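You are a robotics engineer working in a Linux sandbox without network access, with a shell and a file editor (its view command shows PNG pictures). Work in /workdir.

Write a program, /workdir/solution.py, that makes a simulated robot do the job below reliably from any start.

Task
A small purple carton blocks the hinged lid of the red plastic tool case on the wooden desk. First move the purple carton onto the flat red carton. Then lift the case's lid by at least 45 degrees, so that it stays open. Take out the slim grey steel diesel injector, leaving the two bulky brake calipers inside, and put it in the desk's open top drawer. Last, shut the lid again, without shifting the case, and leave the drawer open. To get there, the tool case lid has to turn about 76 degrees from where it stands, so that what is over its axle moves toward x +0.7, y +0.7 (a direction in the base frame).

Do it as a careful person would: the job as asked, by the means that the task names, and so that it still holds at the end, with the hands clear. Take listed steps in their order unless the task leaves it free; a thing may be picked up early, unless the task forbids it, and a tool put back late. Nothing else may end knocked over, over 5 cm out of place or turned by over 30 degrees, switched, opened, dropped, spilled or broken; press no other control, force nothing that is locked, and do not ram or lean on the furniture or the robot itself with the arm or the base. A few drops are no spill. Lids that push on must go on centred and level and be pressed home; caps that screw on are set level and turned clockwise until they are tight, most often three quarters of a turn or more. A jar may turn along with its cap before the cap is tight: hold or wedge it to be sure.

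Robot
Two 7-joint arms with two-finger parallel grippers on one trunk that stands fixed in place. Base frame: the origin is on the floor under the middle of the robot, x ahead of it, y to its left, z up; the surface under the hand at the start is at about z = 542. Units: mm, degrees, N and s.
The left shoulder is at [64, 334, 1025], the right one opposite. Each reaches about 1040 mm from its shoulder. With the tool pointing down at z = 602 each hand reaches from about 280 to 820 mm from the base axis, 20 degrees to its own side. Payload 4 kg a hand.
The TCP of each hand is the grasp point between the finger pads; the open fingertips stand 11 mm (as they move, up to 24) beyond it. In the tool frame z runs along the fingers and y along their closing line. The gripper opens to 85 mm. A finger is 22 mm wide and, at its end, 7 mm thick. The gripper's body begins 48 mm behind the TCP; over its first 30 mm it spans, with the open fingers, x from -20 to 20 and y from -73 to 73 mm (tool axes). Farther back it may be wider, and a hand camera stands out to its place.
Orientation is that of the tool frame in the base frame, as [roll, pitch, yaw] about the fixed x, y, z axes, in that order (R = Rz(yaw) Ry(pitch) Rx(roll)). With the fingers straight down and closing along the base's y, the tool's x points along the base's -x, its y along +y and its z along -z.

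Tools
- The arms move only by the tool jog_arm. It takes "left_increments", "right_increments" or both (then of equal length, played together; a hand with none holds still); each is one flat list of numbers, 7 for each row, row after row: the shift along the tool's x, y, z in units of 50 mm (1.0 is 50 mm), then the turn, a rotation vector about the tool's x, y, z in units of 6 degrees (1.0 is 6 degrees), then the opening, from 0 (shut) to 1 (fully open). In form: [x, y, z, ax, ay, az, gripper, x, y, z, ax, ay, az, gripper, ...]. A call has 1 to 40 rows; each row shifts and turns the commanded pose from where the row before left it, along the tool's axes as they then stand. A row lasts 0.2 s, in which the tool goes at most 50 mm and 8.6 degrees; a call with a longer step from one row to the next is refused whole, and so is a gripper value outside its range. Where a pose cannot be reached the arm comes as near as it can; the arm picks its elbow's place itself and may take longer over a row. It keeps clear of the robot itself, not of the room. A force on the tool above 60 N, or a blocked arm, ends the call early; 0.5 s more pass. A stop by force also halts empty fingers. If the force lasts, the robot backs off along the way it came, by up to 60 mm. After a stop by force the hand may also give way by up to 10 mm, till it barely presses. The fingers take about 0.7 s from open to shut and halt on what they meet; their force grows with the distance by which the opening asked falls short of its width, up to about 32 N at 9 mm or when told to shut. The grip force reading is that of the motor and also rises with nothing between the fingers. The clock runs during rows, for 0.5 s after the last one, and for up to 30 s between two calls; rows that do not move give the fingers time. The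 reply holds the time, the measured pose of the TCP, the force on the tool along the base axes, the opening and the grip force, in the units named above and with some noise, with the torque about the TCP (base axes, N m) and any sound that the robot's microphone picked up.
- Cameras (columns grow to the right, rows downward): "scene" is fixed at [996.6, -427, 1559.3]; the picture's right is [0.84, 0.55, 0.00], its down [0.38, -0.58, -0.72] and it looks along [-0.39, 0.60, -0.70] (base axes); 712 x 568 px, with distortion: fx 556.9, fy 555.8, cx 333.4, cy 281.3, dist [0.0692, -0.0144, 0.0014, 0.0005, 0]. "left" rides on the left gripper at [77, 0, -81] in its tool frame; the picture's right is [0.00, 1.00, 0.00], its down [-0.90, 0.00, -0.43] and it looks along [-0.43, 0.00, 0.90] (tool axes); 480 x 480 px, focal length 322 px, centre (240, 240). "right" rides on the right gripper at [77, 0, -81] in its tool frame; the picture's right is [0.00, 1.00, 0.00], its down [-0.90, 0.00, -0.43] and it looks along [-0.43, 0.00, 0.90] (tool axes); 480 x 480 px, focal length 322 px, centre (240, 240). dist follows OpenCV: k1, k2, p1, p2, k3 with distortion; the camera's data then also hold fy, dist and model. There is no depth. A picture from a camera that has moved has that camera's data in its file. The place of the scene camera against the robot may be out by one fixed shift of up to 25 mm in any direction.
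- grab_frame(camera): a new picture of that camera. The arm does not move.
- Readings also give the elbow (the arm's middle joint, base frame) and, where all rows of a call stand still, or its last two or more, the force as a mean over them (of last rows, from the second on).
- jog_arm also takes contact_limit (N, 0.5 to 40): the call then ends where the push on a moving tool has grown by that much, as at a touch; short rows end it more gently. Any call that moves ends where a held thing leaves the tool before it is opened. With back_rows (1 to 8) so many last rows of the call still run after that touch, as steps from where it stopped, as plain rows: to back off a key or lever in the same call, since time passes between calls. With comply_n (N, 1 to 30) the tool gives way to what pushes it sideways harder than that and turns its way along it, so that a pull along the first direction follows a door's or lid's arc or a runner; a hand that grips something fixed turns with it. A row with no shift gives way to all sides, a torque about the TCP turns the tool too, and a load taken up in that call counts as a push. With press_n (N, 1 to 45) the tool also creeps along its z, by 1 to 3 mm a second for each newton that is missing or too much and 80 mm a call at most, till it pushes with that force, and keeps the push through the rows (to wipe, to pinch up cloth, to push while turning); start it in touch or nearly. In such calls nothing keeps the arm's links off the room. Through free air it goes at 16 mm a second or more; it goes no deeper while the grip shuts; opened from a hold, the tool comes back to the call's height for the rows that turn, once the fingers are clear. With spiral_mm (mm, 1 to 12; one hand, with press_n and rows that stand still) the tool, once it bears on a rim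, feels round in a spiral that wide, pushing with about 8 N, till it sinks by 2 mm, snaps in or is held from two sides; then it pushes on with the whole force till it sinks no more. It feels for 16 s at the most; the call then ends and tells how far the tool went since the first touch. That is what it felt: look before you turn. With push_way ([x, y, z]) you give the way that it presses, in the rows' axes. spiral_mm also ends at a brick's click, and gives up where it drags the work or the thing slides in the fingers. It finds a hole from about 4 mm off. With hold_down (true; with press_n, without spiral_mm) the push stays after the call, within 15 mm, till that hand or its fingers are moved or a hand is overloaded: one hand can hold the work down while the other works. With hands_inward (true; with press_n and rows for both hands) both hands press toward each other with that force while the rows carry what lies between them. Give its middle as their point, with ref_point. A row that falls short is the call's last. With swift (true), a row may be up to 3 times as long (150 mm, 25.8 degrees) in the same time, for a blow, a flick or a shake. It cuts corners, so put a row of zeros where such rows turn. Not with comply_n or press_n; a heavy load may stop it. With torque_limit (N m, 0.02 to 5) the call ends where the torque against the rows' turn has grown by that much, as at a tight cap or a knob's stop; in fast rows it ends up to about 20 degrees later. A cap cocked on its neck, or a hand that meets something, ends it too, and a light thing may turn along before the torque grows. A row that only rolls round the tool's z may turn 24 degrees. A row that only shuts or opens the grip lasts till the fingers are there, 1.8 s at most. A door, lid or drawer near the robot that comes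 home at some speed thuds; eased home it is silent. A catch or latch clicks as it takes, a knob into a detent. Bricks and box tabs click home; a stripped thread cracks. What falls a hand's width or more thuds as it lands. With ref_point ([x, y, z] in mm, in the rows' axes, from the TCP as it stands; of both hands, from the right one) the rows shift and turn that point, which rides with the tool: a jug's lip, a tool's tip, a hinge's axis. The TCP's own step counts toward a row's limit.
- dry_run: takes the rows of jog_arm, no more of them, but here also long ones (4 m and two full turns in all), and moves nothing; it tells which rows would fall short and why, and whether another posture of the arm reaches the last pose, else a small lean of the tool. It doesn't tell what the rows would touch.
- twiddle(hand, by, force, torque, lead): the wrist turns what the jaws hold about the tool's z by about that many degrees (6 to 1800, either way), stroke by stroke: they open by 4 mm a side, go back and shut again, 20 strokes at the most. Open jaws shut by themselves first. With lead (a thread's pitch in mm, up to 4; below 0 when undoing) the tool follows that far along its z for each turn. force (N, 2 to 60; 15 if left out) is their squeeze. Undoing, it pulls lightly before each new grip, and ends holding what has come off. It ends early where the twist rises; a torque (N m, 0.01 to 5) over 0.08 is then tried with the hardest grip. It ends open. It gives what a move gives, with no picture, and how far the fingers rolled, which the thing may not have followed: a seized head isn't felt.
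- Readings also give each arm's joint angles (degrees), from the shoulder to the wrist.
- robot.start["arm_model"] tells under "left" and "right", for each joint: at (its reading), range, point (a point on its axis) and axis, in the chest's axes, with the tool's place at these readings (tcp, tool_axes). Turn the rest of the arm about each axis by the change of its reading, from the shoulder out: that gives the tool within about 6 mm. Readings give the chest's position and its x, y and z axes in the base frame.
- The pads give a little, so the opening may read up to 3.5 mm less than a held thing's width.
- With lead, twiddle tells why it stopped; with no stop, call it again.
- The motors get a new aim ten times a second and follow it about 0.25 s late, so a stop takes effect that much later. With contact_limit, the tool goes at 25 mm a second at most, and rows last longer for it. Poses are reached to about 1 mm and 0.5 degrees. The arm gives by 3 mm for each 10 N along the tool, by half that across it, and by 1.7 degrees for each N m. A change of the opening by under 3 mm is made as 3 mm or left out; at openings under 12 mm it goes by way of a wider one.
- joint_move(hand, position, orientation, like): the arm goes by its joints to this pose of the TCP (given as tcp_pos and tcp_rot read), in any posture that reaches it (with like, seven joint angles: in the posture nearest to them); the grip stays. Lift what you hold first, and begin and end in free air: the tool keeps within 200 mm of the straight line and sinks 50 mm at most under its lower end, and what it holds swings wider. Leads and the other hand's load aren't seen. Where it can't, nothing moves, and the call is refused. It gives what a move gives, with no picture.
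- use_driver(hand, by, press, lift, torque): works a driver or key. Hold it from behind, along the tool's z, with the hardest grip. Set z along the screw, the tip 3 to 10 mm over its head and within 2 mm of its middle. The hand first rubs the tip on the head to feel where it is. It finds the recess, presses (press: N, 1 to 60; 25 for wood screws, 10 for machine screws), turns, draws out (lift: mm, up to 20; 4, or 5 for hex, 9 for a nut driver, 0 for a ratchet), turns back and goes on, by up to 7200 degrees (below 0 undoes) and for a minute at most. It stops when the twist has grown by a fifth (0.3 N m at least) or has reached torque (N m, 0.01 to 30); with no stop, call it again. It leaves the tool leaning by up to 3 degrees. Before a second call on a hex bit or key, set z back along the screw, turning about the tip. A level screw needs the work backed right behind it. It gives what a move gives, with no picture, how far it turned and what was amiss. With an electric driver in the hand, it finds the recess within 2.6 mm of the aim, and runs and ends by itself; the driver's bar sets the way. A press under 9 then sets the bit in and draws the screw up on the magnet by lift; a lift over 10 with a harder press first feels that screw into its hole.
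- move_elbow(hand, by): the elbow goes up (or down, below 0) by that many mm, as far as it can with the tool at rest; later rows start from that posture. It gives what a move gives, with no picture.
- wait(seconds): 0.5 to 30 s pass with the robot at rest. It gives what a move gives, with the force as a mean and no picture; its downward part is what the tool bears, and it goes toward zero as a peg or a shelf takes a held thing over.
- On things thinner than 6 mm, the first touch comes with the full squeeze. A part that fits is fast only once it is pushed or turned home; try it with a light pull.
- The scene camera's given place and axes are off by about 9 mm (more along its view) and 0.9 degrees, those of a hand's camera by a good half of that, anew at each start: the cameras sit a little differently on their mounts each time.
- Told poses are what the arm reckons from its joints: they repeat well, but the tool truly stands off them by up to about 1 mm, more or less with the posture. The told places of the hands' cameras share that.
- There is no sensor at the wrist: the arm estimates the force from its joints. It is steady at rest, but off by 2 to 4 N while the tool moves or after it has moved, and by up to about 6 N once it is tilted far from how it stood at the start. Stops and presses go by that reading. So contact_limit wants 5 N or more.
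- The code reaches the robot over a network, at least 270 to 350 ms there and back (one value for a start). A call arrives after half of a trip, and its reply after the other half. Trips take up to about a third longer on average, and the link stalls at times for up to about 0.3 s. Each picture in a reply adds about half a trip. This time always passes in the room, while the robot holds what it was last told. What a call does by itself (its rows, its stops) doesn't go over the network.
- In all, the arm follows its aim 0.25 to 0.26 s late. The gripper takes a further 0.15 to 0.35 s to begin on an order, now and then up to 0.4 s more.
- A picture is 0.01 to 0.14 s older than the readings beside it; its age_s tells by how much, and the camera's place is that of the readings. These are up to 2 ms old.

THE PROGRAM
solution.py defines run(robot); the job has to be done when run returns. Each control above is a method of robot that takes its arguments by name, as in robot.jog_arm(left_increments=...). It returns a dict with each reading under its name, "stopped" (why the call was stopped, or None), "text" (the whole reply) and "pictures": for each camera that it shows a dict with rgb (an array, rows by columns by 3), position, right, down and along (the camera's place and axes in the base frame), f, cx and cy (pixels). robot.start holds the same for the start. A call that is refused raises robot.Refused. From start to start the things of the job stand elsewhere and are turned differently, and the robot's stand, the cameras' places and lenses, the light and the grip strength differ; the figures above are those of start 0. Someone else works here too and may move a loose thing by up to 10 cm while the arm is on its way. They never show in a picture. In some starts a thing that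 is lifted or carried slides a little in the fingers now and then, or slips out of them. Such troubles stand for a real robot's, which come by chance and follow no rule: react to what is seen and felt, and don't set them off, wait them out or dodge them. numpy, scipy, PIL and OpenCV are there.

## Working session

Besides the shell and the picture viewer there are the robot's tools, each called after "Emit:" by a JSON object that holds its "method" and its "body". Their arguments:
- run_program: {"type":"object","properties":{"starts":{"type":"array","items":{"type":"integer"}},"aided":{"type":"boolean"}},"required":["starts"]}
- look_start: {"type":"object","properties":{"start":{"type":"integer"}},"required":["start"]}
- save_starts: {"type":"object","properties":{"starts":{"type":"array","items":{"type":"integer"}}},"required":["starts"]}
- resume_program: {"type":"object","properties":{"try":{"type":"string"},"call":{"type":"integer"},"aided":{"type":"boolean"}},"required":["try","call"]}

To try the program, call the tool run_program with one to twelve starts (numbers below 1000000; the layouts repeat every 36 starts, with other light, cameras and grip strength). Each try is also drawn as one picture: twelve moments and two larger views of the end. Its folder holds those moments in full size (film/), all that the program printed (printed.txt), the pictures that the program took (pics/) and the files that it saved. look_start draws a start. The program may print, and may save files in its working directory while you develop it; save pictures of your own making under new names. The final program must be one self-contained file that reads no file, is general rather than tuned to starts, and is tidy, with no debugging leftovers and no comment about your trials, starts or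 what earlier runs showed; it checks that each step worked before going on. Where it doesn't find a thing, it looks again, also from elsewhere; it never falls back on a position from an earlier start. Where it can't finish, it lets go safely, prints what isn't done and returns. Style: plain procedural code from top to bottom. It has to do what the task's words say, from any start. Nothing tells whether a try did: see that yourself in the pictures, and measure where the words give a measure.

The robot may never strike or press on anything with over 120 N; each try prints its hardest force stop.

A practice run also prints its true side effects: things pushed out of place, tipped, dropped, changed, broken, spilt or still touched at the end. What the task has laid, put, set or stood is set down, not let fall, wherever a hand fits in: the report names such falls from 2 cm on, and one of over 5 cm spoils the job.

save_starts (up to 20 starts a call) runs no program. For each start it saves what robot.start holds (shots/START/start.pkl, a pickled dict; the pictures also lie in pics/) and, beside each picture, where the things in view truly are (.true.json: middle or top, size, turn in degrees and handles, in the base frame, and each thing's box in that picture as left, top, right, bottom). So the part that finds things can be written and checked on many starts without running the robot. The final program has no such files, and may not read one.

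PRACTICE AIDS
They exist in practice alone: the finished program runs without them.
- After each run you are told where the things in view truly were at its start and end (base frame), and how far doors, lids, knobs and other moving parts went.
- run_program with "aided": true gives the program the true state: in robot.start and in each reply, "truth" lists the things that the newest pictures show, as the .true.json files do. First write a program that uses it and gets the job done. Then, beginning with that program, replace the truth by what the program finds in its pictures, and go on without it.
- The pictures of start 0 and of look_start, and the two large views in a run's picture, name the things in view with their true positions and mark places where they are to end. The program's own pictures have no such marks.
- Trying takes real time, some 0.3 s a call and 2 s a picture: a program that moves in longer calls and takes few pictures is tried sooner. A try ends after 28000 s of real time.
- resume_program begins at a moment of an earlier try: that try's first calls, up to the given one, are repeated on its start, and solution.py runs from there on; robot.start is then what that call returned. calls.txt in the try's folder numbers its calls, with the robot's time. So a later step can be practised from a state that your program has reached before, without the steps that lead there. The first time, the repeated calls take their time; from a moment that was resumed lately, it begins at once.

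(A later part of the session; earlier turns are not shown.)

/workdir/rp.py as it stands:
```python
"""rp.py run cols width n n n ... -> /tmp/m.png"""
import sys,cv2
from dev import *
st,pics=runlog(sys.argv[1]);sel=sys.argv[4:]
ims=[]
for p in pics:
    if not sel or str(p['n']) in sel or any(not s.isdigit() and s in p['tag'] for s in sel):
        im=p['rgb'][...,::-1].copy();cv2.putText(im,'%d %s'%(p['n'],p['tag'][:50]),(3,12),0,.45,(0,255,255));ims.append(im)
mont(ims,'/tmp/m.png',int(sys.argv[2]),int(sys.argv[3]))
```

Emit:
{"method": "run_program", "body": {"starts": [108,109,110,111,112,113,114,115,116,117,119,120], "aided": true}}

```text
start 108: the program ran to its end; ended at 337 s after 126 calls; force stops 0; side effects: box was dropped, not set down; picture: runs/026_start108/film.png
truly, at the start (base frame, mm): box of stem seals middle [807.0, 132.0, 864.0], turned 173.0 degrees; box of piston rings middle [644.0, 273.0, 757.0], turned 25.0 degrees; tool case lid middle [855.0, 77.0, 830.0], turned to -0.0 degrees (shut 0.0, open 105.0); wooden desk top drawer top [531.0, 45.0, 542.0], turned -45.0 degrees; brake caliper middle [356.0, 454.0, 957.0], turned -45.0 degrees; brake caliper middle [249.0, 560.0, 957.0], turned -44.0 degrees
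truly, at the end (base frame, mm): box of stem seals middle [643.0, 273.0, 800.0], turned -159.0 degrees; box of piston rings middle [643.0, 273.0, 757.0], turned 25.0 degrees; tool case lid middle [855.0, 77.0, 830.0], turned to -0.0 degrees (shut 0.0, open 105.0); diesel injector middle [452.0, 38.0, 582.0], turned 45.0 degrees; wooden desk top drawer top [531.0, 45.0, 542.0], turned -45.0 degrees; can of copper grease middle [240.0, 549.0, 1249.0], turned -44.0 degrees; can of copper grease middle [176.0, 612.0, 1249.0], turned -43.0 degrees
truly, parts that move: tool case lid turns from 0 (shut) to 105 (open) degrees: -0 at the start, -0 to 77.6 on the way, -0 at the end; wooden desk top drawer slides from 0 (shut) to 332 (open) mm: 260 at the start, 260 to 260 on the way, 260 at the end; wooden desk bottom drawer slides from 0 (shut) to 332 (open) mm: 0 at the start, 0 to 0 on the way, 0 at the end; second spray bottle trigger turns from 0 (shut) to 20 (open) degrees: -0 at the start, -0 to -0 on the way, -0 at the end

start 109: the program ran to its end; ended at 775 s after 298 calls; force stops 0; side effects: none; picture: runs/026_start109/film.png
truly, at the start (base frame, mm): box of stem seals middle [869.0, -50.0, 864.0], turned -101.0 degrees; box of piston rings middle [564.0, 254.0, 757.0], turned -62.0 degrees; tool case lid middle [855.0, 77.0, 830.0], turned to -0.0 degrees (shut 0.0, open 105.0); wooden desk top drawer top [602.0, 45.0, 542.0], turned -45.0 degrees; brake caliper middle [427.0, 454.0, 957.0], turned -45.0 degrees
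truly, at the end (base frame, mm): box of stem seals middle [562.0, 255.0, 800.0], turned -133.0 degrees; box of piston rings middle [564.0, 254.0, 757.0], turned -62.0 degrees; tool case lid middle [855.0, 77.0, 830.0], turned to -0.0 degrees (shut 0.0, open 105.0); diesel injector middle [521.0, 34.0, 582.0], turned 45.0 degrees; wooden desk top drawer top [602.0, 45.0, 542.0], turned -45.0 degrees
truly, parts that move: tool case lid turns from 0 (shut) to 105 (open) degrees: -0 at the start, -0 to 78.3 on the way, -0 at the end; second spray bottle trigger turns from 0 (shut) to 20 (open) degrees: -0 at the start, -0 to -0 on the way, -0 at the end; wooden desk top drawer slides from 0 (shut) to 332 (open) mm: 260 at the start, 260 to 260 on the way, 260 at the end; spray bottle trigger turns from 0 (shut) to 20 (open) degrees: -0 at the start, -0 to -0 on the way, -0 at the end; wooden desk bottom drawer slides from 0 (shut) to 332 (open) mm: 0 at the start, 0 to 0 on the way, 0 at the end

start 110: the program ran to its end; ended at 494 s after 191 calls; force stops 0; side effects: none; picture: runs/026_start110/film.png
truly, at the start (base frame, mm): box of stem seals middle [794.0, -617.0, 864.0], turned -30.0 degrees; box of piston rings middle [654.0, -229.0, 757.0], turned 61.0 degrees; tool case lid middle [760.0, -550.0, 830.0], turned to -0.0 degrees (shut 0.0, open 105.0); wooden desk top drawer top [457.0, -344.0, 542.0], turned -90.0 degrees; brake caliper middle [622.0, 69.0, 957.0], turned -90.0 degrees; can of copper grease middle [608.0, 218.0, 1249.0], turned -89.0 degrees; brake caliper middle [622.0, 220.0, 957.0], turned -89.0 degrees; can of copper grease middle [607.0, 308.0, 1249.0], turned -88.0 degrees
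truly, at the end (base frame, mm): box of stem seals middle [654.0, -228.0, 800.0], turned -51.0 degrees; box of piston rings middle [654.0, -228.0, 757.0], turned 60.0 degrees; tool case lid middle [760.0, -550.0, 830.0], turned to -0.0 degrees (shut 0.0, open 105.0); diesel injector middle [399.0, -270.0, 582.0], turned -59.0 degrees; wooden desk top drawer top [458.0, -344.0, 542.0], turned -90.0 degrees; can of copper grease middle [608.0, 218.0, 1249.0], turned -89.0 degrees; can of copper grease middle [607.0, 308.0, 1249.0], turned -88.0 degrees
truly, parts that move: tool case lid turns from 0 (shut) to 105 (open) degrees: -0 at the start, -0 to 77.5 on the way, -0 at the end; second spray bottle trigger turns from 0 (shut) to 20 (open) degrees: -0 at the start, -0 to -0 on the way, -0 at the end; spray bottle trigger turns from 0 (shut) to 20 (open) degrees: -0 at the start, -0 to -0 on the way, -0 at the end; wooden desk top drawer slides from 0 (shut) to 332 (open) mm: 260 at the start, 260 to 260 on the way, 260 at the end; wooden desk bottom drawer slides from 0 (shut) to 332 (open) mm: 0 at the start, 0 to 0 on the way, 0 at the end

start 111: the program ran to its end; ended at 390 s after 152 calls; force stops 0; side effects: none; picture: runs/026_start111/film.png
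truly, at the start (base frame, mm): box of stem seals middle [885.0, 22.0, 864.0], turned 15.0 degrees; box of piston rings middle [611.0, 106.0, 757.0], turned -149.0 degrees; tool case lid middle [875.0, -15.0, 830.0], turned to -0.0 degrees (shut 0.0, open 105.0); wooden desk top drawer top [531.0, 45.0, 542.0], turned -45.0 degrees; brake caliper middle [356.0, 454.0, 957.0], turned -45.0 degrees; can of copper grease middle [240.0, 549.0, 1249.0], turned -44.0 degrees; brake caliper middle [249.0, 560.0, 957.0], turned -44.0 degrees
truly, at the end (base frame, mm): box of stem seals middle [611.0, 107.0, 800.0], turned 60.0 degrees; box of piston rings middle [611.0, 106.0, 757.0], turned -149.0 degrees; tool case lid middle [875.0, -15.0, 830.0], turned to -0.0 degrees (shut 0.0, open 105.0); diesel injector middle [454.0, 41.0, 582.0], turned 45.0 degrees; wooden desk top drawer top [531.0, 45.0, 542.0], turned -45.0 degrees; can of copper grease middle [240.0, 549.0, 1249.0], turned -44.0 degrees; can of copper grease middle [176.0, 612.0, 1249.0], turned -43.0 degrees
truly, parts that move: tool case lid turns from 0 (shut) to 105 (open) degrees: -0 at the start, -0 to 77.7 on the way, -0 at the end; second spray bottle trigger turns from 0 (shut) to 20 (open) degrees: -0 at the start, -0 to -0 on the way, -0 at the end; wooden desk top drawer slides from 0 (shut) to 332 (open) mm: 260 at the start, 260 to 260 on the way, 260 at the end; wooden desk bottom drawer slides from 0 (shut) to 332 (open) mm: 0 at the start, 0 to 0 on the way, 0 at the end; spray bottle trigger turns from 0 (shut) to 20 (open) degrees: -0 at the start, -0 to -0 on the way, -0 at the end

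start 112: the program ran to its end; ended at 448 s after 165 calls; force stops 0; side effects: none; picture: runs/026_start112/film.png
truly, at the start (base frame, mm): box of stem seals middle [751.0, -465.0, 864.0], turned 91.0 degrees; box of piston rings middle [626.0, -273.0, 757.0], turned 64.0 degrees; tool case lid middle [777.0, -550.0, 830.0], turned to -0.0 degrees (shut 0.0, open 105.0); wooden desk top drawer top [457.0, -344.0, 542.0], turned -90.0 degrees; brake caliper middle [622.0, 69.0, 957.0], turned -90.0 degrees; brake caliper middle [622.0, 220.0, 957.0], turned -89.0 degrees
truly, at the end (base frame, mm): box of stem seals middle [626.0, -274.0, 800.0], turned 179.0 degrees; box of piston rings middle [626.0, -273.0, 757.0], turned 64.0 degrees; tool case lid middle [777.0, -550.0, 830.0], turned to -0.0 degrees (shut 0.0, open 105.0); diesel injector middle [391.0, -272.0, 582.0], turned -45.0 degrees; wooden desk top drawer top [458.0, -344.0, 542.0], turned -90.0 degrees; can of copper grease middle [608.0, 218.0, 1249.0], turned -89.0 degrees; can of copper grease middle [607.0, 308.0, 1249.0], turned -88.0 degrees
truly, parts that move: tool case lid turns from 0 (shut) to 105 (open) degrees: -0 at the start, -0 to 77.8 on the way, -0 at the end; second spray bottle trigger turns from 0 (shut) to 20 (open) degrees: -0 at the start, -0 to -0 on the way, -0 at the end; wooden desk top drawer slides from 0 (shut) to 332 (open) mm: 260 at the start, 260 to 260 on the way, 260 at the end; wooden desk bottom drawer slides from 0 (shut) to 332 (open) mm: 0 at the start, 0 to 0 on the way, 0 at the end; spray bottle trigger turns from 0 (shut) to 20 (open) degrees: -0 at the start, -0 to -0 on the way, -0 at the end

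start 113: the program ran to its end; ended at 609 s after 234 calls; force stops 0; side effects: none; picture: runs/026_start113/film.png
truly, at the start (base frame, mm): box of stem seals middle [843.0, 117.0, 864.0], turned 123.0 degrees; box of piston rings middle [625.0, 215.0, 757.0], turned 130.0 degrees; tool case lid middle [886.0, 108.0, 830.0], turned to -0.0 degrees (shut 0.0, open 105.0); wooden desk top drawer top [531.0, 45.0, 542.0], turned -45.0 degrees; brake caliper middle [356.0, 454.0, 957.0], turned -45.0 degrees; can of copper grease middle [240.0, 549.0, 1249.0], turned -44.0 degrees; brake caliper middle [249.0, 560.0, 957.0], turned -44.0 degrees
truly, at the end (base frame, mm): box of stem seals middle [626.0, 221.0, 800.0], turned -105.0 degrees; box of piston rings middle [624.0, 220.0, 757.0], turned 132.0 degrees; tool case lid middle [886.0, 108.0, 830.0], turned to -0.0 degrees (shut 0.0, open 105.0); diesel injector middle [451.0, 64.0, 582.0], turned 15.0 degrees; wooden desk top drawer top [531.0, 45.0, 542.0], turned -45.0 degrees; can of copper grease middle [240.0, 549.0, 1249.0], turned -44.0 degrees; can of copper grease middle [176.0, 612.0, 1249.0], turned -43.0 degrees
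truly, parts that move: tool case lid turns from 0 (shut) to 105 (open) degrees: -0 at the start, -0 to 78.3 on the way, -0 at the end; second spray bottle trigger turns from 0 (shut) to 20 (open) degrees: -0 at the start, -0 to -0 on the way, -0 at the end; spray bottle trigger turns from 0 (shut) to 20 (open) degrees: -0 at the start, -0 to -0 on the way, -0 at the end; wooden desk top drawer slides from 0 (shut) to 332 (open) mm: 260 at the start, 260 to 260 on the way, 260 at the end; wooden desk bottom drawer slides from 0 (shut) to 332 (open) mm: 0 at the start, 0 to 0 on the way, 0 at the end

start 114: the program ran to its end; ended at 361 s after 128 calls; force stops 0; side effects: none; picture: runs/026_start114/film.png
truly, at the start (base frame, mm): box of stem seals middle [568.0, -733.0, 864.0], turned 119.0 degrees; box of piston rings middle [599.0, -356.0, 757.0], turned 76.0 degrees; tool case lid middle [659.0, -636.0, 830.0], turned to -0.0 degrees (shut 0.0, open 105.0); wooden desk top drawer top [457.0, -394.0, 542.0], turned -90.0 degrees; brake caliper middle [622.0, 19.0, 957.0], turned -90.0 degrees; can of copper grease middle [607.0, 258.0, 1249.0], turned -88.0 degrees; brake caliper middle [622.0, 170.0, 957.0], turned -89.0 degrees
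truly, at the end (base frame, mm): box of stem seals middle [599.0, -358.0, 800.0], turned 118.0 degrees; box of piston rings middle [599.0, -356.0, 757.0], turned 76.0 degrees; tool case lid middle [659.0, -636.0, 830.0], turned to -0.0 degrees (shut 0.0, open 105.0); diesel injector middle [392.0, -341.0, 582.0], turned 45.0 degrees; wooden desk top drawer top [458.0, -394.0, 542.0], turned -90.0 degrees; can of copper grease middle [608.0, 168.0, 1249.0], turned -89.0 degrees; can of copper grease middle [607.0, 258.0, 1249.0], turned -88.0 degrees
truly, parts that move: tool case lid turns from 0 (shut) to 105 (open) degrees: -0 at the start, -0 to 77.9 on the way, -0 at the end; second spray bottle trigger turns from 0 (shut) to 20 (open) degrees: -0 at the start, -0 to -0 on the way, -0 at the end; spray bottle trigger turns from 0 (shut) to 20 (open) degrees: -0 at the start, -0 to -0 on the way, -0 at the end; wooden desk top drawer slides from 0 (shut) to 332 (open) mm: 260 at the start, 260 to 260 on the way, 260 at the end

start 115: the program ran to its end; ended at 721 s after 269 calls; force stops 0; side effects: none; picture: runs/026_start115/film.png
truly, at the start (base frame, mm): box of stem seals middle [854.0, 58.0, 864.0], turned -51.0 degrees; box of piston rings middle [754.0, 226.0, 757.0], turned -69.0 degrees; tool case lid middle [934.0, 67.0, 830.0], turned to -0.0 degrees (shut 0.0, open 105.0); wooden desk top drawer top [673.0, 45.0, 542.0], turned -45.0 degrees; brake caliper middle [497.0, 454.0, 957.0], turned -45.0 degrees; can of copper grease middle [382.0, 549.0, 1249.0], turned -44.0 degrees
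truly, at the end (base frame, mm): box of stem seals middle [740.0, 147.0, 765.0], turned -74.0 degrees; box of piston rings middle [751.0, 255.0, 757.0], turned -76.0 degrees; tool case lid middle [937.0, 65.0, 830.0], turned to -0.0 degrees (shut 0.0, open 105.0); wooden desk top drawer top [673.0, 45.0, 542.0], turned -45.0 degrees; brake caliper middle [497.0, 454.0, 957.0], turned -45.0 degrees; tin of body filler middle [828.0, 385.0, 775.0], turned -43.0 degrees; tool case middle [921.0, 49.0, 770.0], turned -44.0 degrees; brake caliper middle [499.0, 453.0, 737.0], turned -42.0 degrees; wooden desk top drawer middle [641.0, 12.0, 593.0], slid to 260.0 (shut 0.0, open 332.0); thirty amp fuse middle [492.0, 64.0, 546.0], turned -45.0 degrees; hose clip middle [663.0, -8.0, 547.0], turned -44.0 degrees
truly, parts that move: tool case lid turns from 0 (shut) to 105 (open) degrees: -0 at the start, -0 to -0 on the way, -0 at the end; wooden desk top drawer slides from 0 (shut) to 332 (open) mm: 260 at the start, 260 to 260 on the way, 260 at the end; wooden desk bottom drawer slides from 0 (shut) to 332 (open) mm: 0 at the start, 0 to 0 on the way, 0 at the end

start 116: the program ran to its end; ended at 326 s after 125 calls; force stops 0; side effects: box was dropped, not set down; picture: runs/026_start116/film.png
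truly, at the start (base frame, mm): box of stem seals middle [852.0, -668.0, 864.0], turned 147.0 degrees; box of piston rings middle [774.0, -330.0, 757.0], turned -120.0 degrees; tool case lid middle [842.0, -600.0, 830.0], turned to -0.0 degrees (shut 0.0, open 105.0); wooden desk top drawer top [557.0, -394.0, 542.0], turned -90.0 degrees; can of copper grease middle [708.0, 168.0, 1249.0], turned -89.0 degrees; brake caliper middle [722.0, 19.0, 957.0], turned -90.0 degrees; can of copper grease middle [707.0, 258.0, 1249.0], turned -88.0 degrees; brake caliper middle [722.0, 170.0, 957.0], turned -89.0 degrees
truly, at the end (base frame, mm): box of stem seals middle [776.0, -330.0, 800.0], turned 150.0 degrees; box of piston rings middle [774.0, -330.0, 757.0], turned -121.0 degrees; tool case lid middle [842.0, -600.0, 830.0], turned to -0.0 degrees (shut 0.0, open 105.0); diesel injector middle [667.0, -352.0, 753.0], turned -121.0 degrees; wooden desk top drawer top [557.0, -394.0, 542.0], turned -90.0 degrees
truly, parts that move: tool case lid turns from 0 (shut) to 105 (open) degrees: -0 at the start, -0 to 77.9 on the way, -0 at the end; second spray bottle trigger turns from 0 (shut) to 20 (open) degrees: -0 at the start, -0 to -0 on the way, -0 at the end; spray bottle trigger turns from 0 (shut) to 20 (open) degrees: -0 at the start, -0 to -0 on the way, -0 at the end; wooden desk top drawer slides from 0 (shut) to 332 (open) mm: 260 at the start, 260 to 260 on the way, 260 at the end; wooden desk bottom drawer slides from 0 (shut) to 332 (open) mm: 0 at the start, 0 to 0 on the way, 0 at the end

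start 117: the program ran to its end; ended at 356 s after 141 calls; force stops 0; side effects: none; picture: runs/026_start117/film.png
truly, at the start (base frame, mm): box of stem seals middle [762.0, 145.0, 864.0], turned -139.0 degrees; box of piston rings middle [578.0, 207.0, 757.0], turned 106.0 degrees; tool case lid middle [835.0, 57.0, 830.0], turned to -0.0 degrees (shut 0.0, open 105.0); wooden desk top drawer top [567.0, 80.0, 542.0], turned -45.0 degrees; brake caliper middle [391.0, 489.0, 957.0], turned -45.0 degrees; can of copper grease middle [276.0, 584.0, 1249.0], turned -44.0 degrees
truly, at the end (base frame, mm): box of stem seals middle [582.0, 207.0, 800.0], turned -122.0 degrees; box of piston rings middle [577.0, 208.0, 757.0], turned 106.0 degrees; tool case lid middle [835.0, 57.0, 830.0], turned to -0.0 degrees (shut 0.0, open 105.0); diesel injector middle [483.0, 82.0, 582.0], turned 44.0 degrees; wooden desk top drawer top [567.0, 80.0, 542.0], turned -45.0 degrees; can of copper grease middle [276.0, 584.0, 1249.0], turned -44.0 degrees; can of copper grease middle [212.0, 647.0, 1249.0], turned -43.0 degrees
truly, parts that move: tool case lid turns from 0 (shut) to 105 (open) degrees: -0 at the start, -0 to 78 on the way, -0 at the end; second spray bottle trigger turns from 0 (shut) to 20 (open) degrees: -0 at the start, -0 to -0 on the way, -0 at the end; spray bottle trigger turns from 0 (shut) to 20 (open) degrees: -0 at the start, -0 to -0 on the way, -0 at the end; wooden desk top drawer slides from 0 (shut) to 332 (open) mm: 260 at the start, 260 to 260 on the way, 260 at the end

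start 119: the program ran to its end; ended at 348 s after 137 calls; force stops 0; side effects: none; picture: runs/026_start119/film.png
truly, at the start (base frame, mm): box of stem seals middle [774.0, 113.0, 864.0], turned 91.0 degrees; box of piston rings middle [603.0, 275.0, 757.0], turned -144.0 degrees; tool case lid middle [894.0, 116.0, 830.0], turned to -0.0 degrees (shut 0.0, open 105.0); wooden desk top drawer top [531.0, 45.0, 542.0], turned -45.0 degrees; brake caliper middle [356.0, 454.0, 957.0], turned -45.0 degrees; can of copper grease middle [240.0, 549.0, 1249.0], turned -44.0 degrees
truly, at the end (base frame, mm): box of stem seals middle [599.0, 277.0, 800.0], turned 60.0 degrees; box of piston rings middle [602.0, 279.0, 757.0], turned -145.0 degrees; tool case lid middle [894.0, 116.0, 830.0], turned to -0.0 degrees (shut 0.0, open 105.0); diesel injector middle [466.0, 51.0, 582.0], turned 15.0 degrees; wooden desk top drawer top [531.0, 45.0, 542.0], turned -45.0 degrees; can of copper grease middle [240.0, 549.0, 1249.0], turned -44.0 degrees
truly, parts that move: tool case lid turns from 0 (shut) to 105 (open) degrees: -0 at the start, -0 to 78.5 on the way, -0 at the end; second spray bottle trigger turns from 0 (shut) to 20 (open) degrees: -0 at the start, -0 to -0 on the way, -0 at the end; wooden desk top drawer slides from 0 (shut) to 332 (open) mm: 260 at the start, 260 to 260 on the way, 260 at the end; wooden desk bottom drawer slides from 0 (shut) to 332 (open) mm: 0 at the start, 0 to 0 on the way, 0 at the end

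start 120: the program ran to its end; ended at 321 s after 126 calls; force stops 0; side effects: none; picture: runs/026_start120/film.png
truly, at the start (base frame, mm): box of stem seals middle [812.0, 16.0, 864.0], turned -4.0 degrees; box of piston rings middle [476.0, 225.0, 757.0], turned 47.0 degrees; tool case lid middle [797.0, 63.0, 830.0], turned to -0.0 degrees (shut 0.0, open 105.0); wooden desk top drawer top [531.0, 45.0, 542.0], turned -45.0 degrees; can of copper grease middle [240.0, 549.0, 1249.0], turned -44.0 degrees; brake caliper middle [356.0, 454.0, 957.0], turned -45.0 degrees
truly, at the end (base frame, mm): box of stem seals middle [475.0, 227.0, 800.0], turned 28.0 degrees; box of piston rings middle [476.0, 226.0, 757.0], turned 47.0 degrees; tool case lid middle [797.0, 63.0, 830.0], turned to -0.0 degrees (shut 0.0, open 105.0); diesel injector middle [436.0, 26.0, 582.0], turned 45.0 degrees; wooden desk top drawer top [531.0, 45.0, 542.0], turned -45.0 degrees; can of copper grease middle [240.0, 549.0, 1249.0], turned -44.0 degrees; can of copper grease middle [176.0, 612.0, 1249.0], turned -43.0 degrees
truly, parts that move: tool case lid turns from 0 (shut) to 105 (open) degrees: -0 at the start, -0 to 78.5 on the way, -0 at the end; wooden desk top drawer slides from 0 (shut) to 332 (open) mm: 260 at the start, 260 to 260 on the way, 260 at the end; second spray bottle trigger turns from 0 (shut) to 20 (open) degrees: -0 at the start, -0 to -0 on the way, -0 at the end
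```

```bash
cd /workdir && export OMP_NUM_THREADS=1; sed -n '/move_injector/,/shut_lid/p' runs/026_start116/printed.txt | grep -v " joi " | sed -E 's/move_injector:[0-9]+>//g' | cut -c1-230; python3 rp.py 026_start116 4 380 move_injector
```

```text
73 pic right look_in_drawer:1276>look_at:436
76 pic right find_injector:1293>look_for_injector:1281>look_at:436
79 pic right find_injector:1293>look_for_injector:1285>look_at:436
V see_injector [ 773. -570.  785.] off [ 0.4 -0.5  0.1] case [-194.   29.  -14.] yaw -42 tilt 1 true [-195.   30.  -14.] yaw 89 tilt 0
82 t204 jog r pick:972>begin:416>set_grip:378 [ 751 -570  906] F [0.7 1.2 1.6] o 55.3 0.1 err 0.3 dq 0.5 
83 t206 jog r pick:973 [ 763 -571  844] F [0.9 1.3 2. ] o 55.3 0.0 err 0.4 dq 0.3 
84 pic right pick:974>check:967
V follow_injector [ 777. -571.  785.] off [ 3.7 -1.1  0.1] case [-191.   29.  -14.] yaw -42 tilt 1 true [-195.   30.  -14.] yaw 89 tilt 0
85 t210 jog r pick:977 [ 778 -571  780] F [0.6 0.7 2. ] o 55.3 0.0 err 0.6 dq 0.3 
86 pic right pick:978>check:967
V follow_injector [ 778. -572.  785.] off [ 5.4 -2.2  0.1] case [-190.   27.  -14.] yaw -42 tilt 1 true [-195.   30.  -14.] yaw 89 tilt 0
87 t213 jog r pick:979>set_grip:378 [ 778 -571  780] F [0.8 0.2 2. ] o 24.8 41.8 err 0.7 dq 0.2 
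88 t215 jog r pick:981 [ 775 -570  864] F [1.2 0.1 0. ] o 24.8 41.8 err 0.8 dq 0.3 
89 t218 jog r carry:993 [ 577 -410  865] F [1.7 1.1 3. ] o 0.0 30.8 err 107.6 dq 26.0 heard: thud STOP stopped in row 11 (right hand): the held thing left the tool; the commanded pose is now the measured one
90 t219 jog r move_injector:1321 [ 577 -410  885] F [ 2.5 -0.4  1.5] o 0.0 31.3 err 0.5 dq 0.1 
92 t225 jog r find_injector:1293>look_for_injector:1281>look_at:435>begin:416>set_grip:378 [ 735 -599  968] F [-0.1  1.5  2. ] o 85.2 0.1 err 0.6 dq 0.1 
93 pic right find_injector:1293>look_for_injector:1281>look_at:436
96 pic right find_injector:1294>look_in_drawer:1276>look_at:436
V see_injector [ 459. -501.  582.] off None case [-508.  100. -217.] yaw 71 tilt 20
```

```bash
cd /workdir && for n in 109 110 113 115; do echo == $n; sed -n '/LAID/,/open_lid/p' runs/026_start$n/printed.txt | grep -E "^V see_purple|Trouble|STOP|pick:[0-9]+>set_grip|see_red None" | sed -E 's/move_carton:[0-9]+>//g; s/stopped in row.*//; s/V see_purple (\[[^]]*\])?/P/; s/ F \[[^]]*\]//' | cut -c1-130; done
```

```text
== 109
PNone off None desk [ 118. -193.  765.] yaw 0 true -124.0 tilt 90 half None
P off [ 9.8 -9.5  0. ] desk [ 118. -193.  765.] yaw 54 true -124.0 tilt 90 half [40. 25. 25.]
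P off [-16.6 -17.6  15. ] desk [ 118. -193.  765.] yaw 55 true -124.0 tilt 90 half [25. 25. 40.]
P off [ 4.8 -2.8 15. ] desk [ 118. -193.  765.] yaw 69 true -124.0 tilt 90 half [25. 25. 40.]
P off [-20.  -19.1  15. ] desk [ 118. -193.  765.] yaw 143 true -124.0 tilt 90 half [25. 25. 40.]
61 t150 jog l pick:979>set_grip:378 [644 146 814] o 46.3 2.7 err 7.1 dq 0.6 
P off [-18.5 -14.5  15. ] desk [ 109. -199.  765.] yaw 146 true -125.0 tilt 90 half [25. 25. 40.]
P off [ 1.6 -5.9 15. ] desk [ 109. -199.  765.] yaw 3 true -125.0 tilt 90 half [25. 25. 40.]
P off [-20.  -17.3  15. ] desk [ 109. -199.  765.] yaw 54 true -125.0 tilt 90 half [25. 25. 40.]
P off [ -5.2 -10.1  15. ] desk [ 109. -199.  765.] yaw 68 true -125.0 tilt 90 half [25. 25. 40.]
P off [-16.2 -26.4  15. ] desk [ 109. -199.  765.] yaw 26 true -125.0 tilt 90 half [25. 25. 40.]
90 t240 jog l pick:979>set_grip:378 [646 128 813] o 46.1 1.9 err 6.7 dq 0.5 
P off [ -8.3 -21.8  15. ] desk [  98. -199.  765.] yaw 31 true -126.0 tilt 90 half [25. 25. 40.]
P off [ 5.2 -4.9 15. ] desk [  98. -199.  765.] yaw 66 true -126.0 tilt 90 half [25. 25. 40.]
P off [ -9.1 -23.   15. ] desk [  98. -199.  765.] yaw 31 true -126.0 tilt 90 half [25. 25. 40.]
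P off [ 1.7 -9.  15. ] desk [  98. -199.  765.] yaw 157 true -126.0 tilt 90 half [25. 25. 40.]
P off [ -9.1 -23.4  15. ] desk [  98. -199.  765.] yaw 31 true -126.0 tilt 90 half [25. 25. 40.]
118 t321 jog l pick:979>set_grip:378 [647 123 813] o 46.3 3.6 err 6.7 dq 0.6 
P off [ -7.1 -10.3   0. ] desk [  89. -203.  765.] yaw 55 true -126.0 tilt 90 half [40. 25. 25.]
P off [1.4 0.7 0. ] desk [  89. -203.  765.] yaw 53 true -126.0 tilt 90 half [40. 25. 25.]
Trouble while moving the purple carton onto the red one: the purple carton does not stay on the red carton.
P off [ -7.2 -20.4  15. ] desk [  89. -203.  765.] yaw 31 true -126.0 tilt 90 half [25. 25. 40.]
P off [-1.7 -9.1 15. ] desk [  89. -203.  765.] yaw 68 true -126.0 tilt 90 half [25. 25. 40.]
P off [ -6.6 -21.   15. ] desk [  89. -203.  765.] yaw 31 true -126.0 tilt 90 half [25. 25. 40.]
P off [ 1.7 -8.  15. ] desk [  89. -203.  765.] yaw 118 true -126.0 tilt 90 half [25. 25. 40.]
P off [ -6.6 -21.1  15. ] desk [  89. -203.  765.] yaw 32 true -126.0 tilt 90 half [25. 25. 40.]
154 t414 jog l pick:979>set_grip:378 [645 115 814] o 46.1 1.5 err 8.4 dq 0.8 
P off [ -4.  -17.4  15. ] desk [  82. -210.  765.] yaw 30 true -128.0 tilt 90 half [25. 25. 40.]
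P off [ 2.5 -7.8 15. ] desk [  82. -210.  765.] yaw 156 true -128.0 tilt 90 half [25. 25. 40.]
P off [ -7.3 -10.1   0. ] desk [  82. -210.  765.] yaw 54 true -128.0 tilt 90 half [40. 25. 25.]
P off [-0.1  0.1  0. ] desk [  82. -210.  765.] yaw 52 true -128.0 tilt 90 half [40. 25. 25.]
P off [ -8.1 -21.   15. ] desk [  82. -210.  765.] yaw 30 true -128.0 tilt 90 half [25. 25. 40.]
181 t472 jog l pick:979>set_grip:378 [640 108 810] o 56.4 28.7 err 4.8 dq 1.2 
182 t474 jog l pick:983>set_down:956>feel:372 [640 108 812] o 54.5 22.0 err 56.6 dq 6.5 STOP 
P off [-14.9 -13.   15. ] desk [  84. -209.  765.] yaw 44 true -137.0 tilt 90 half [25. 25. 40.]
P off [ -1.4 -13.   15. ] desk [  84. -209.  765.] yaw 148 true -137.0 tilt 90 half [25. 25. 40.]
P off [-10.2 -20.5  15. ] desk [  84. -209.  765.] yaw 23 true -137.0 tilt 90 half [25. 25. 40.]
P off [ -7.4 -22.8  15. ] desk [ 142. -157.  765.] yaw 143 true -135.0 tilt 90 half [25. 25. 40.]
P off [-0.8 -2.5  0. ] desk [ 142. -157.  765.] yaw 47 true -135.0 tilt 90 half [40. 25. 25.]
209 t535 jog l pick:979>set_grip:378 [654 206 776] o 79.2 12.4 err 0.9 dq 0.1 
215 t547 jog l place_carton:1382>place_carton:1063>set_down:956>feel:372 [564 254 816] o 78.7 12.3 err 33.4 dq 3.9 STOP 
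216 t549 jog l place_carton:1382>place_carton:1063>set_down:956>feel:372 [564 254 814] o 78.7 12.0 err 53.3 dq 6.2 STOP 
P off [-2.4 -4.   0. ] desk [111. -58. 800.] yaw 45 true -133.0 tilt 90 half [40. 25. 25.]
== 110
P off [ 14.1 -55.2  95. ] desk [ 227. -205.  784.] yaw 48 true -36.0 tilt 35 half [25. 25. 40.]
P off [  0.9   7.4 -19. ] desk [ 227. -205.  784.] yaw 132 true -36.0 tilt 35 half [40. 25. 25.]
P off [  2.8  -6.  -19. ] desk [ 227. -205.  784.] yaw 151 true -36.0 tilt 35 half [40. 25. 25.]
P off [  3.7   1.1 -19. ] desk [ 227. -205.  784.] yaw 140 true -36.0 tilt 35 half [40. 25. 25.]
54 t140 jog r pick:979>set_grip:378 [ 702 -316  779] o 68.8 17.7 err 1.1 dq 0.3 
55 t141 jog r pick:983>set_down:956>feel:372 [ 702 -316  779] o 68.4 17.8 err 55.2 dq 6.0 STOP 
P off [  6.5   1.4 -16. ] desk [ 237. -207.  781.] yaw 135 true -35.0 tilt 29 half [40. 25. 25.]
P off [ -2.6   3.5 -16. ] desk [ 237. -207.  781.] yaw 143 true -35.0 tilt 29 half [40. 25. 25.]
P off [  5.7   0.8 -16. ] desk [ 237. -207.  781.] yaw 137 true -35.0 tilt 29 half [40. 25. 25.]
P off [  3.5  -6.1 -16. ] desk [ 237. -207.  781.] yaw 149 true -35.0 tilt 29 half [40. 25. 25.]
P off [  6.3   1.1 -16. ] desk [ 237. -207.  781.] yaw 136 true -35.0 tilt 29 half [40. 25. 25.]
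93 t236 jog r pick:979>set_grip:378 [ 713 -316  777] o 52.1 13.8 err 1.1 dq 0.5 
99 t248 jog r place_carton:1382>place_carton:1063>set_down:956>feel:372 [ 652 -228  812] o 50.5 10.3 err 26.8 dq 3.1 STOP 
100 t250 jog r place_carton:1382>place_carton:1063>set_down:956>feel:372 [ 653 -228  810] o 50.5 10.2 err 53.9 dq 6.3 STOP 
P off [-0.9 -0.8  0. ] desk [ 185. -117.  800.] yaw 129 true -51.0 tilt 0 half [40. 25. 25.]
== 113
P off [ -4.2  17.4 -35. ] desk [ 193. -239.  800.] yaw -10 true 170.0 tilt 3 half [40. 25. 25.]
P off [ 17.3  13.8 -35. ] desk [ 193. -239.  800.] yaw 168 true 170.0 tilt 3 half [40. 25. 25.]
P off [-14.2  14.1 -34. ] desk [ 195. -238.  799.] yaw -12 true 169.0 tilt 6 half [40. 25. 25.]
P off [  0.5  18.1 -34. ] desk [ 195. -238.  799.] yaw 166 true 169.0 tilt 6 half [40. 25. 25.]
57 t143 jog l pick:977 [681 204 833] o 86.1 0.7 err 57.3 dq 5.9 STOP 
P off [ 15.5  12.1 -34. ] desk [ 196. -237.  799.] yaw 170 true 176.0 tilt 12 half [40. 25. 25.]
P off [ -1.3   8.7 -32. ] desk [ 209. -241.  797.] yaw 15 true -161.0 tilt 22 half [40. 25. 25.]
P off [ 13.7   2.4 -17. ] desk [ 209. -241.  797.] yaw 106 true -160.0 tilt 22 half [25. 25. 40.]
P off [ -8.2  -7.2 -17. ] desk [ 209. -241.  797.] yaw 16 true -160.0 tilt 22 half [25. 25. 40.]
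P off [ 11.9  10.4 -32. ] desk [ 209. -241.  797.] yaw 12 true -160.0 tilt 22 half [40. 25. 25.]
87 t220 jog l pick:977 [688 202 797] o 85.1 0.1 err 22.3 dq 3.7 STOP 
P off [-27.4 -21.4  15. ] desk [ 219. -262.  765.] yaw 147 true -135.0 tilt 90 half [25. 25. 40.]
P off [-2.8 -9.1 15. ] desk [ 219. -262.  765.] yaw 132 true -135.0 tilt 90 half [25. 25. 40.]
P off [-2.4  2.4  0. ] desk [ 219. -262.  765.] yaw 45 true -135.0 tilt 90 half [40. 25. 25.]
P off [ 4.  -4.3  0. ] desk [ 219. -262.  765.] yaw 28 true -135.0 tilt 90 half [40. 25. 25.]
PNone off None desk [ 219. -262.  765.] yaw 0 true -135.0 tilt 90 half None
PNone off None desk [ 219. -262.  765.] yaw 0 true -135.0 tilt 90 half None
P off [-0.9 -0.8  0. ] desk [ 219. -262.  765.] yaw 43 true -135.0 tilt 90 half [40. 25. 25.]
PNone off None desk [ 219. -262.  765.] yaw 0 true -135.0 tilt 90 half None
P off [-7.7 -0.9  0. ] desk [ 219. -262.  765.] yaw 64 true -135.0 tilt 90 half [40. 25. 25.]
P off [-2.3  2.2  0. ] desk [ 219. -262.  765.] yaw 44 true -135.0 tilt 90 half [40. 25. 25.]
128 t330 jog l pick:979>set_grip:378 [716 190 777] o 78.7 9.9 err 0.9 dq 0.1 
134 t343 jog l place_carton:1382>place_carton:1063>set_down:956>feel:372 [623 222 812] o 78.7 9.7 err 27.4 dq 5.0 STOP 
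135 t344 jog l place_carton:1382>place_carton:1063>set_down:956>feel:372 [623 222 811] o 78.7 9.4 err 54.6 dq 9.2 STOP 
P off [-14.8 -21.8  15. ] desk [ 177. -174.  800.] yaw 46 true -105.0 tilt 90 half [25. 25. 40.]
P off [ 0.6  7.5 15. ] desk [ 177. -174.  800.] yaw 88 true -105.0 tilt 90 half [25. 25. 40.]
Trouble while moving the purple carton onto the red one: the purple carton does not stay on the red carton.
P off [-25.2 -31.4  15. ] desk [ 177. -174.  800.] yaw 135 true -105.0 tilt 90 half [25. 25. 40.]
P off [-21.3   0.5  15. ] desk [ 177. -174.  800.] yaw 54 true -105.0 tilt 90 half [25. 25. 40.]
P off [-2.6  1.3  0. ] desk [ 177. -174.  800.] yaw 74 true -105.0 tilt 90 half [40. 25. 25.]
== 115
P off [ -0.3  11.7 -30. ] desk [ 118. -217.  810.] yaw 46 true -69.0 tilt 73 half [25. 25. 40.]
P off [ 17.    9.3 -45. ] desk [ 118. -217.  810.] yaw 133 true -69.0 tilt 73 half [40. 25. 25.]
P off [-21.3 -21.9 -44. ] desk [ 118. -217.  809.] yaw 145 true -73.0 tilt 74 half [40. 25. 25.]
P off [ 13.4   8.  -44. ] desk [ 115. -215.  809.] yaw 133 true -72.0 tilt 70 half [40. 25. 25.]
Trouble while moving the purple carton onto the red one: the cartons are out of reach.
P off [ 12.9   6.5 -44. ] desk [ 115. -215.  809.] yaw 132 true -72.0 tilt 70 half [40. 25. 25.]
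P off [-23.4  -2.8 -45. ] desk [ 114. -215.  810.] yaw 57 true -79.0 tilt 72 half [40. 25. 25.]
P off [ 15.2   8.1 -44. ] desk [ 115. -215.  809.] yaw 133 true -74.0 tilt 71 half [40. 25. 25.]
P off [-23.8  -3.9 -44. ] desk [ 115. -215.  809.] yaw 55 true -80.0 tilt 72 half [40. 25. 25.]
P off [ 15.5  11.1 -43. ] desk [ 114. -218.  808.] yaw 136 true -70.0 tilt 73 half [40. 25. 25.]
86 t224 jog l pick:977 [769 158 804] o 85.3 0.1 err 27.7 dq 2.6 STOP 
P off [-6.2 -0.4  0. ] desk [ 108. -206.  765.] yaw 91 true -75.0 tilt 90 half [40. 25. 25.]
P off [ 1.8 -1.3  0. ] desk [ 108. -206.  765.] yaw 104 true -75.0 tilt 90 half [40. 25. 25.]
P off [-14.4  -6.4   0. ] desk [ 108. -206.  765.] yaw 109 true -75.0 tilt 90 half [40. 25. 25.]
P off [ 1.9 -1.6  0. ] desk [ 108. -206.  765.] yaw 104 true -75.0 tilt 90 half [40. 25. 25.]
P off [-18.1 -17.4  15. ] desk [ 108. -206.  765.] yaw -1 true -75.0 tilt 90 half [25. 25. 40.]
116 t311 jog l pick:979>set_grip:378 [722 134 813] o 46.4 2.7 err 6.6 dq 0.6 
P off [-18.2 -13.3   0. ] desk [ 106. -209.  765.] yaw 129 true -75.0 tilt 90 half [40. 25. 25.]
P off [ 1.7 -0.5  0. ] desk [ 106. -209.  765.] yaw 105 true -75.0 tilt 90 half [40. 25. 25.]
P off [-19.3 -19.3  15. ] desk [ 106. -209.  765.] yaw 91 true -75.0 tilt 90 half [25. 25. 40.]
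P off [ 1.2  0.9 15. ] desk [ 106. -209.  765.] yaw 14 true -75.0 tilt 90 half [25. 25. 40.]
P off [-19.3 -19.5  15. ] desk [ 106. -209.  765.] yaw 1 true -75.0 tilt 90 half [25. 25. 40.]
144 t389 jog l pick:979>set_grip:378 [721 129 813] o 46.8 2.8 err 8.1 dq 1.1 
P off [-17.9 -19.1  15. ] desk [ 106. -208.  765.] yaw 87 true -75.0 tilt 90 half [25. 25. 40.]
P off [-25.6  -7.5  15. ] desk [ 106. -208.  765.] yaw 59 true -75.0 tilt 90 half [25. 25. 40.]
Trouble while moving the purple carton onto the red one: the purple carton does not stay on the red carton.
P off [-17.9 -18.8  15. ] desk [ 106. -208.  765.] yaw -2 true -75.0 tilt 90 half [25. 25. 40.]
P off [-11.   -1.9  15. ] desk [ 106. -208.  765.] yaw 81 true -75.0 tilt 90 half [25. 25. 40.]
P off [-18.6 -20.2  15. ] desk [ 106. -208.  765.] yaw 1 true -75.0 tilt 90 half [25. 25. 40.]
P off [ -5.2 -11.5  15. ] desk [ 106. -208.  765.] yaw 81 true -75.0 tilt 90 half [25. 25. 40.]
P off [-18.6 -20.   15. ] desk [ 106. -208.  765.] yaw 89 true -75.0 tilt 90 half [25. 25. 40.]
189 t513 jog l pick:979>set_grip:378 [717 126 808] o 45.6 0.8 err 1.7 dq 0.1 
PNone off None desk [ 109. -201.  765.] yaw 0 true -75.0 tilt 90 half None
P off [-1.   0.9  0. ] desk [ 109. -201.  765.] yaw 103 true -75.0 tilt 90 half [40. 25. 25.]
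P off [-14.2  -4.5   0. ] desk [ 109. -201.  765.] yaw 107 true -75.0 tilt 90 half [40. 25. 25.]
P off [ 0.8 -0.9  0. ] desk [ 109. -201.  765.] yaw 104 true -75.0 tilt 90 half [40. 25. 25.]
P off [-17.9 -15.6  15. ] desk [ 109. -201.  765.] yaw 86 true -75.0 tilt 90 half [25. 25. 40.]
P off [-3.8  5.6 15. ] desk [ 109. -201.  765.] yaw 117 true -75.0 tilt 90 half [25. 25. 40.]
P off [-19.3 -17.9  15. ] desk [ 109. -201.  765.] yaw 89 true -75.0 tilt 90 half [25. 25. 40.]
224 t604 jog l pick:979>set_grip:378 [711 135 810] o 46.0 0.8 err 3.6 dq 0.3 
P off [-15.6  -8.9   0. ] desk [ 108. -208.  765.] yaw 112 true -74.0 tilt 90 half [40. 25. 25.]
P off [ 1.9 -0.5  0. ] desk [ 108. -208.  765.] yaw 105 true -74.0 tilt 90 half [40. 25. 25.]
P off [-18.  -19.8  15. ] desk [ 108. -208.  765.] yaw 92 true -74.0 tilt 90 half [25. 25. 40.]
P off [ 1.7  0.4 15. ] desk [ 108. -208.  765.] yaw 105 true -74.0 tilt 90 half [25. 25. 40.]
P off [-18.5 -19.8  15. ] desk [ 108. -208.  765.] yaw 91 true -74.0 tilt 90 half [25. 25. 40.]
255 t686 jog l pick:979>set_grip:378 [719 133 812] o 46.8 3.2 err 7.8 dq 1.2 
P off [-17.5 -19.4  15. ] desk [ 108. -208.  765.] yaw 0 true -74.0 tilt 90 half [25. 25. 40.]
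P off [-19.7  -3.4  15. ] desk [ 108. -208.  765.] yaw 47 true -74.0 tilt 90 half [25. 25. 40.]
Trouble while moving the purple carton onto the red one: the purple carton does not stay on the red carton.
```

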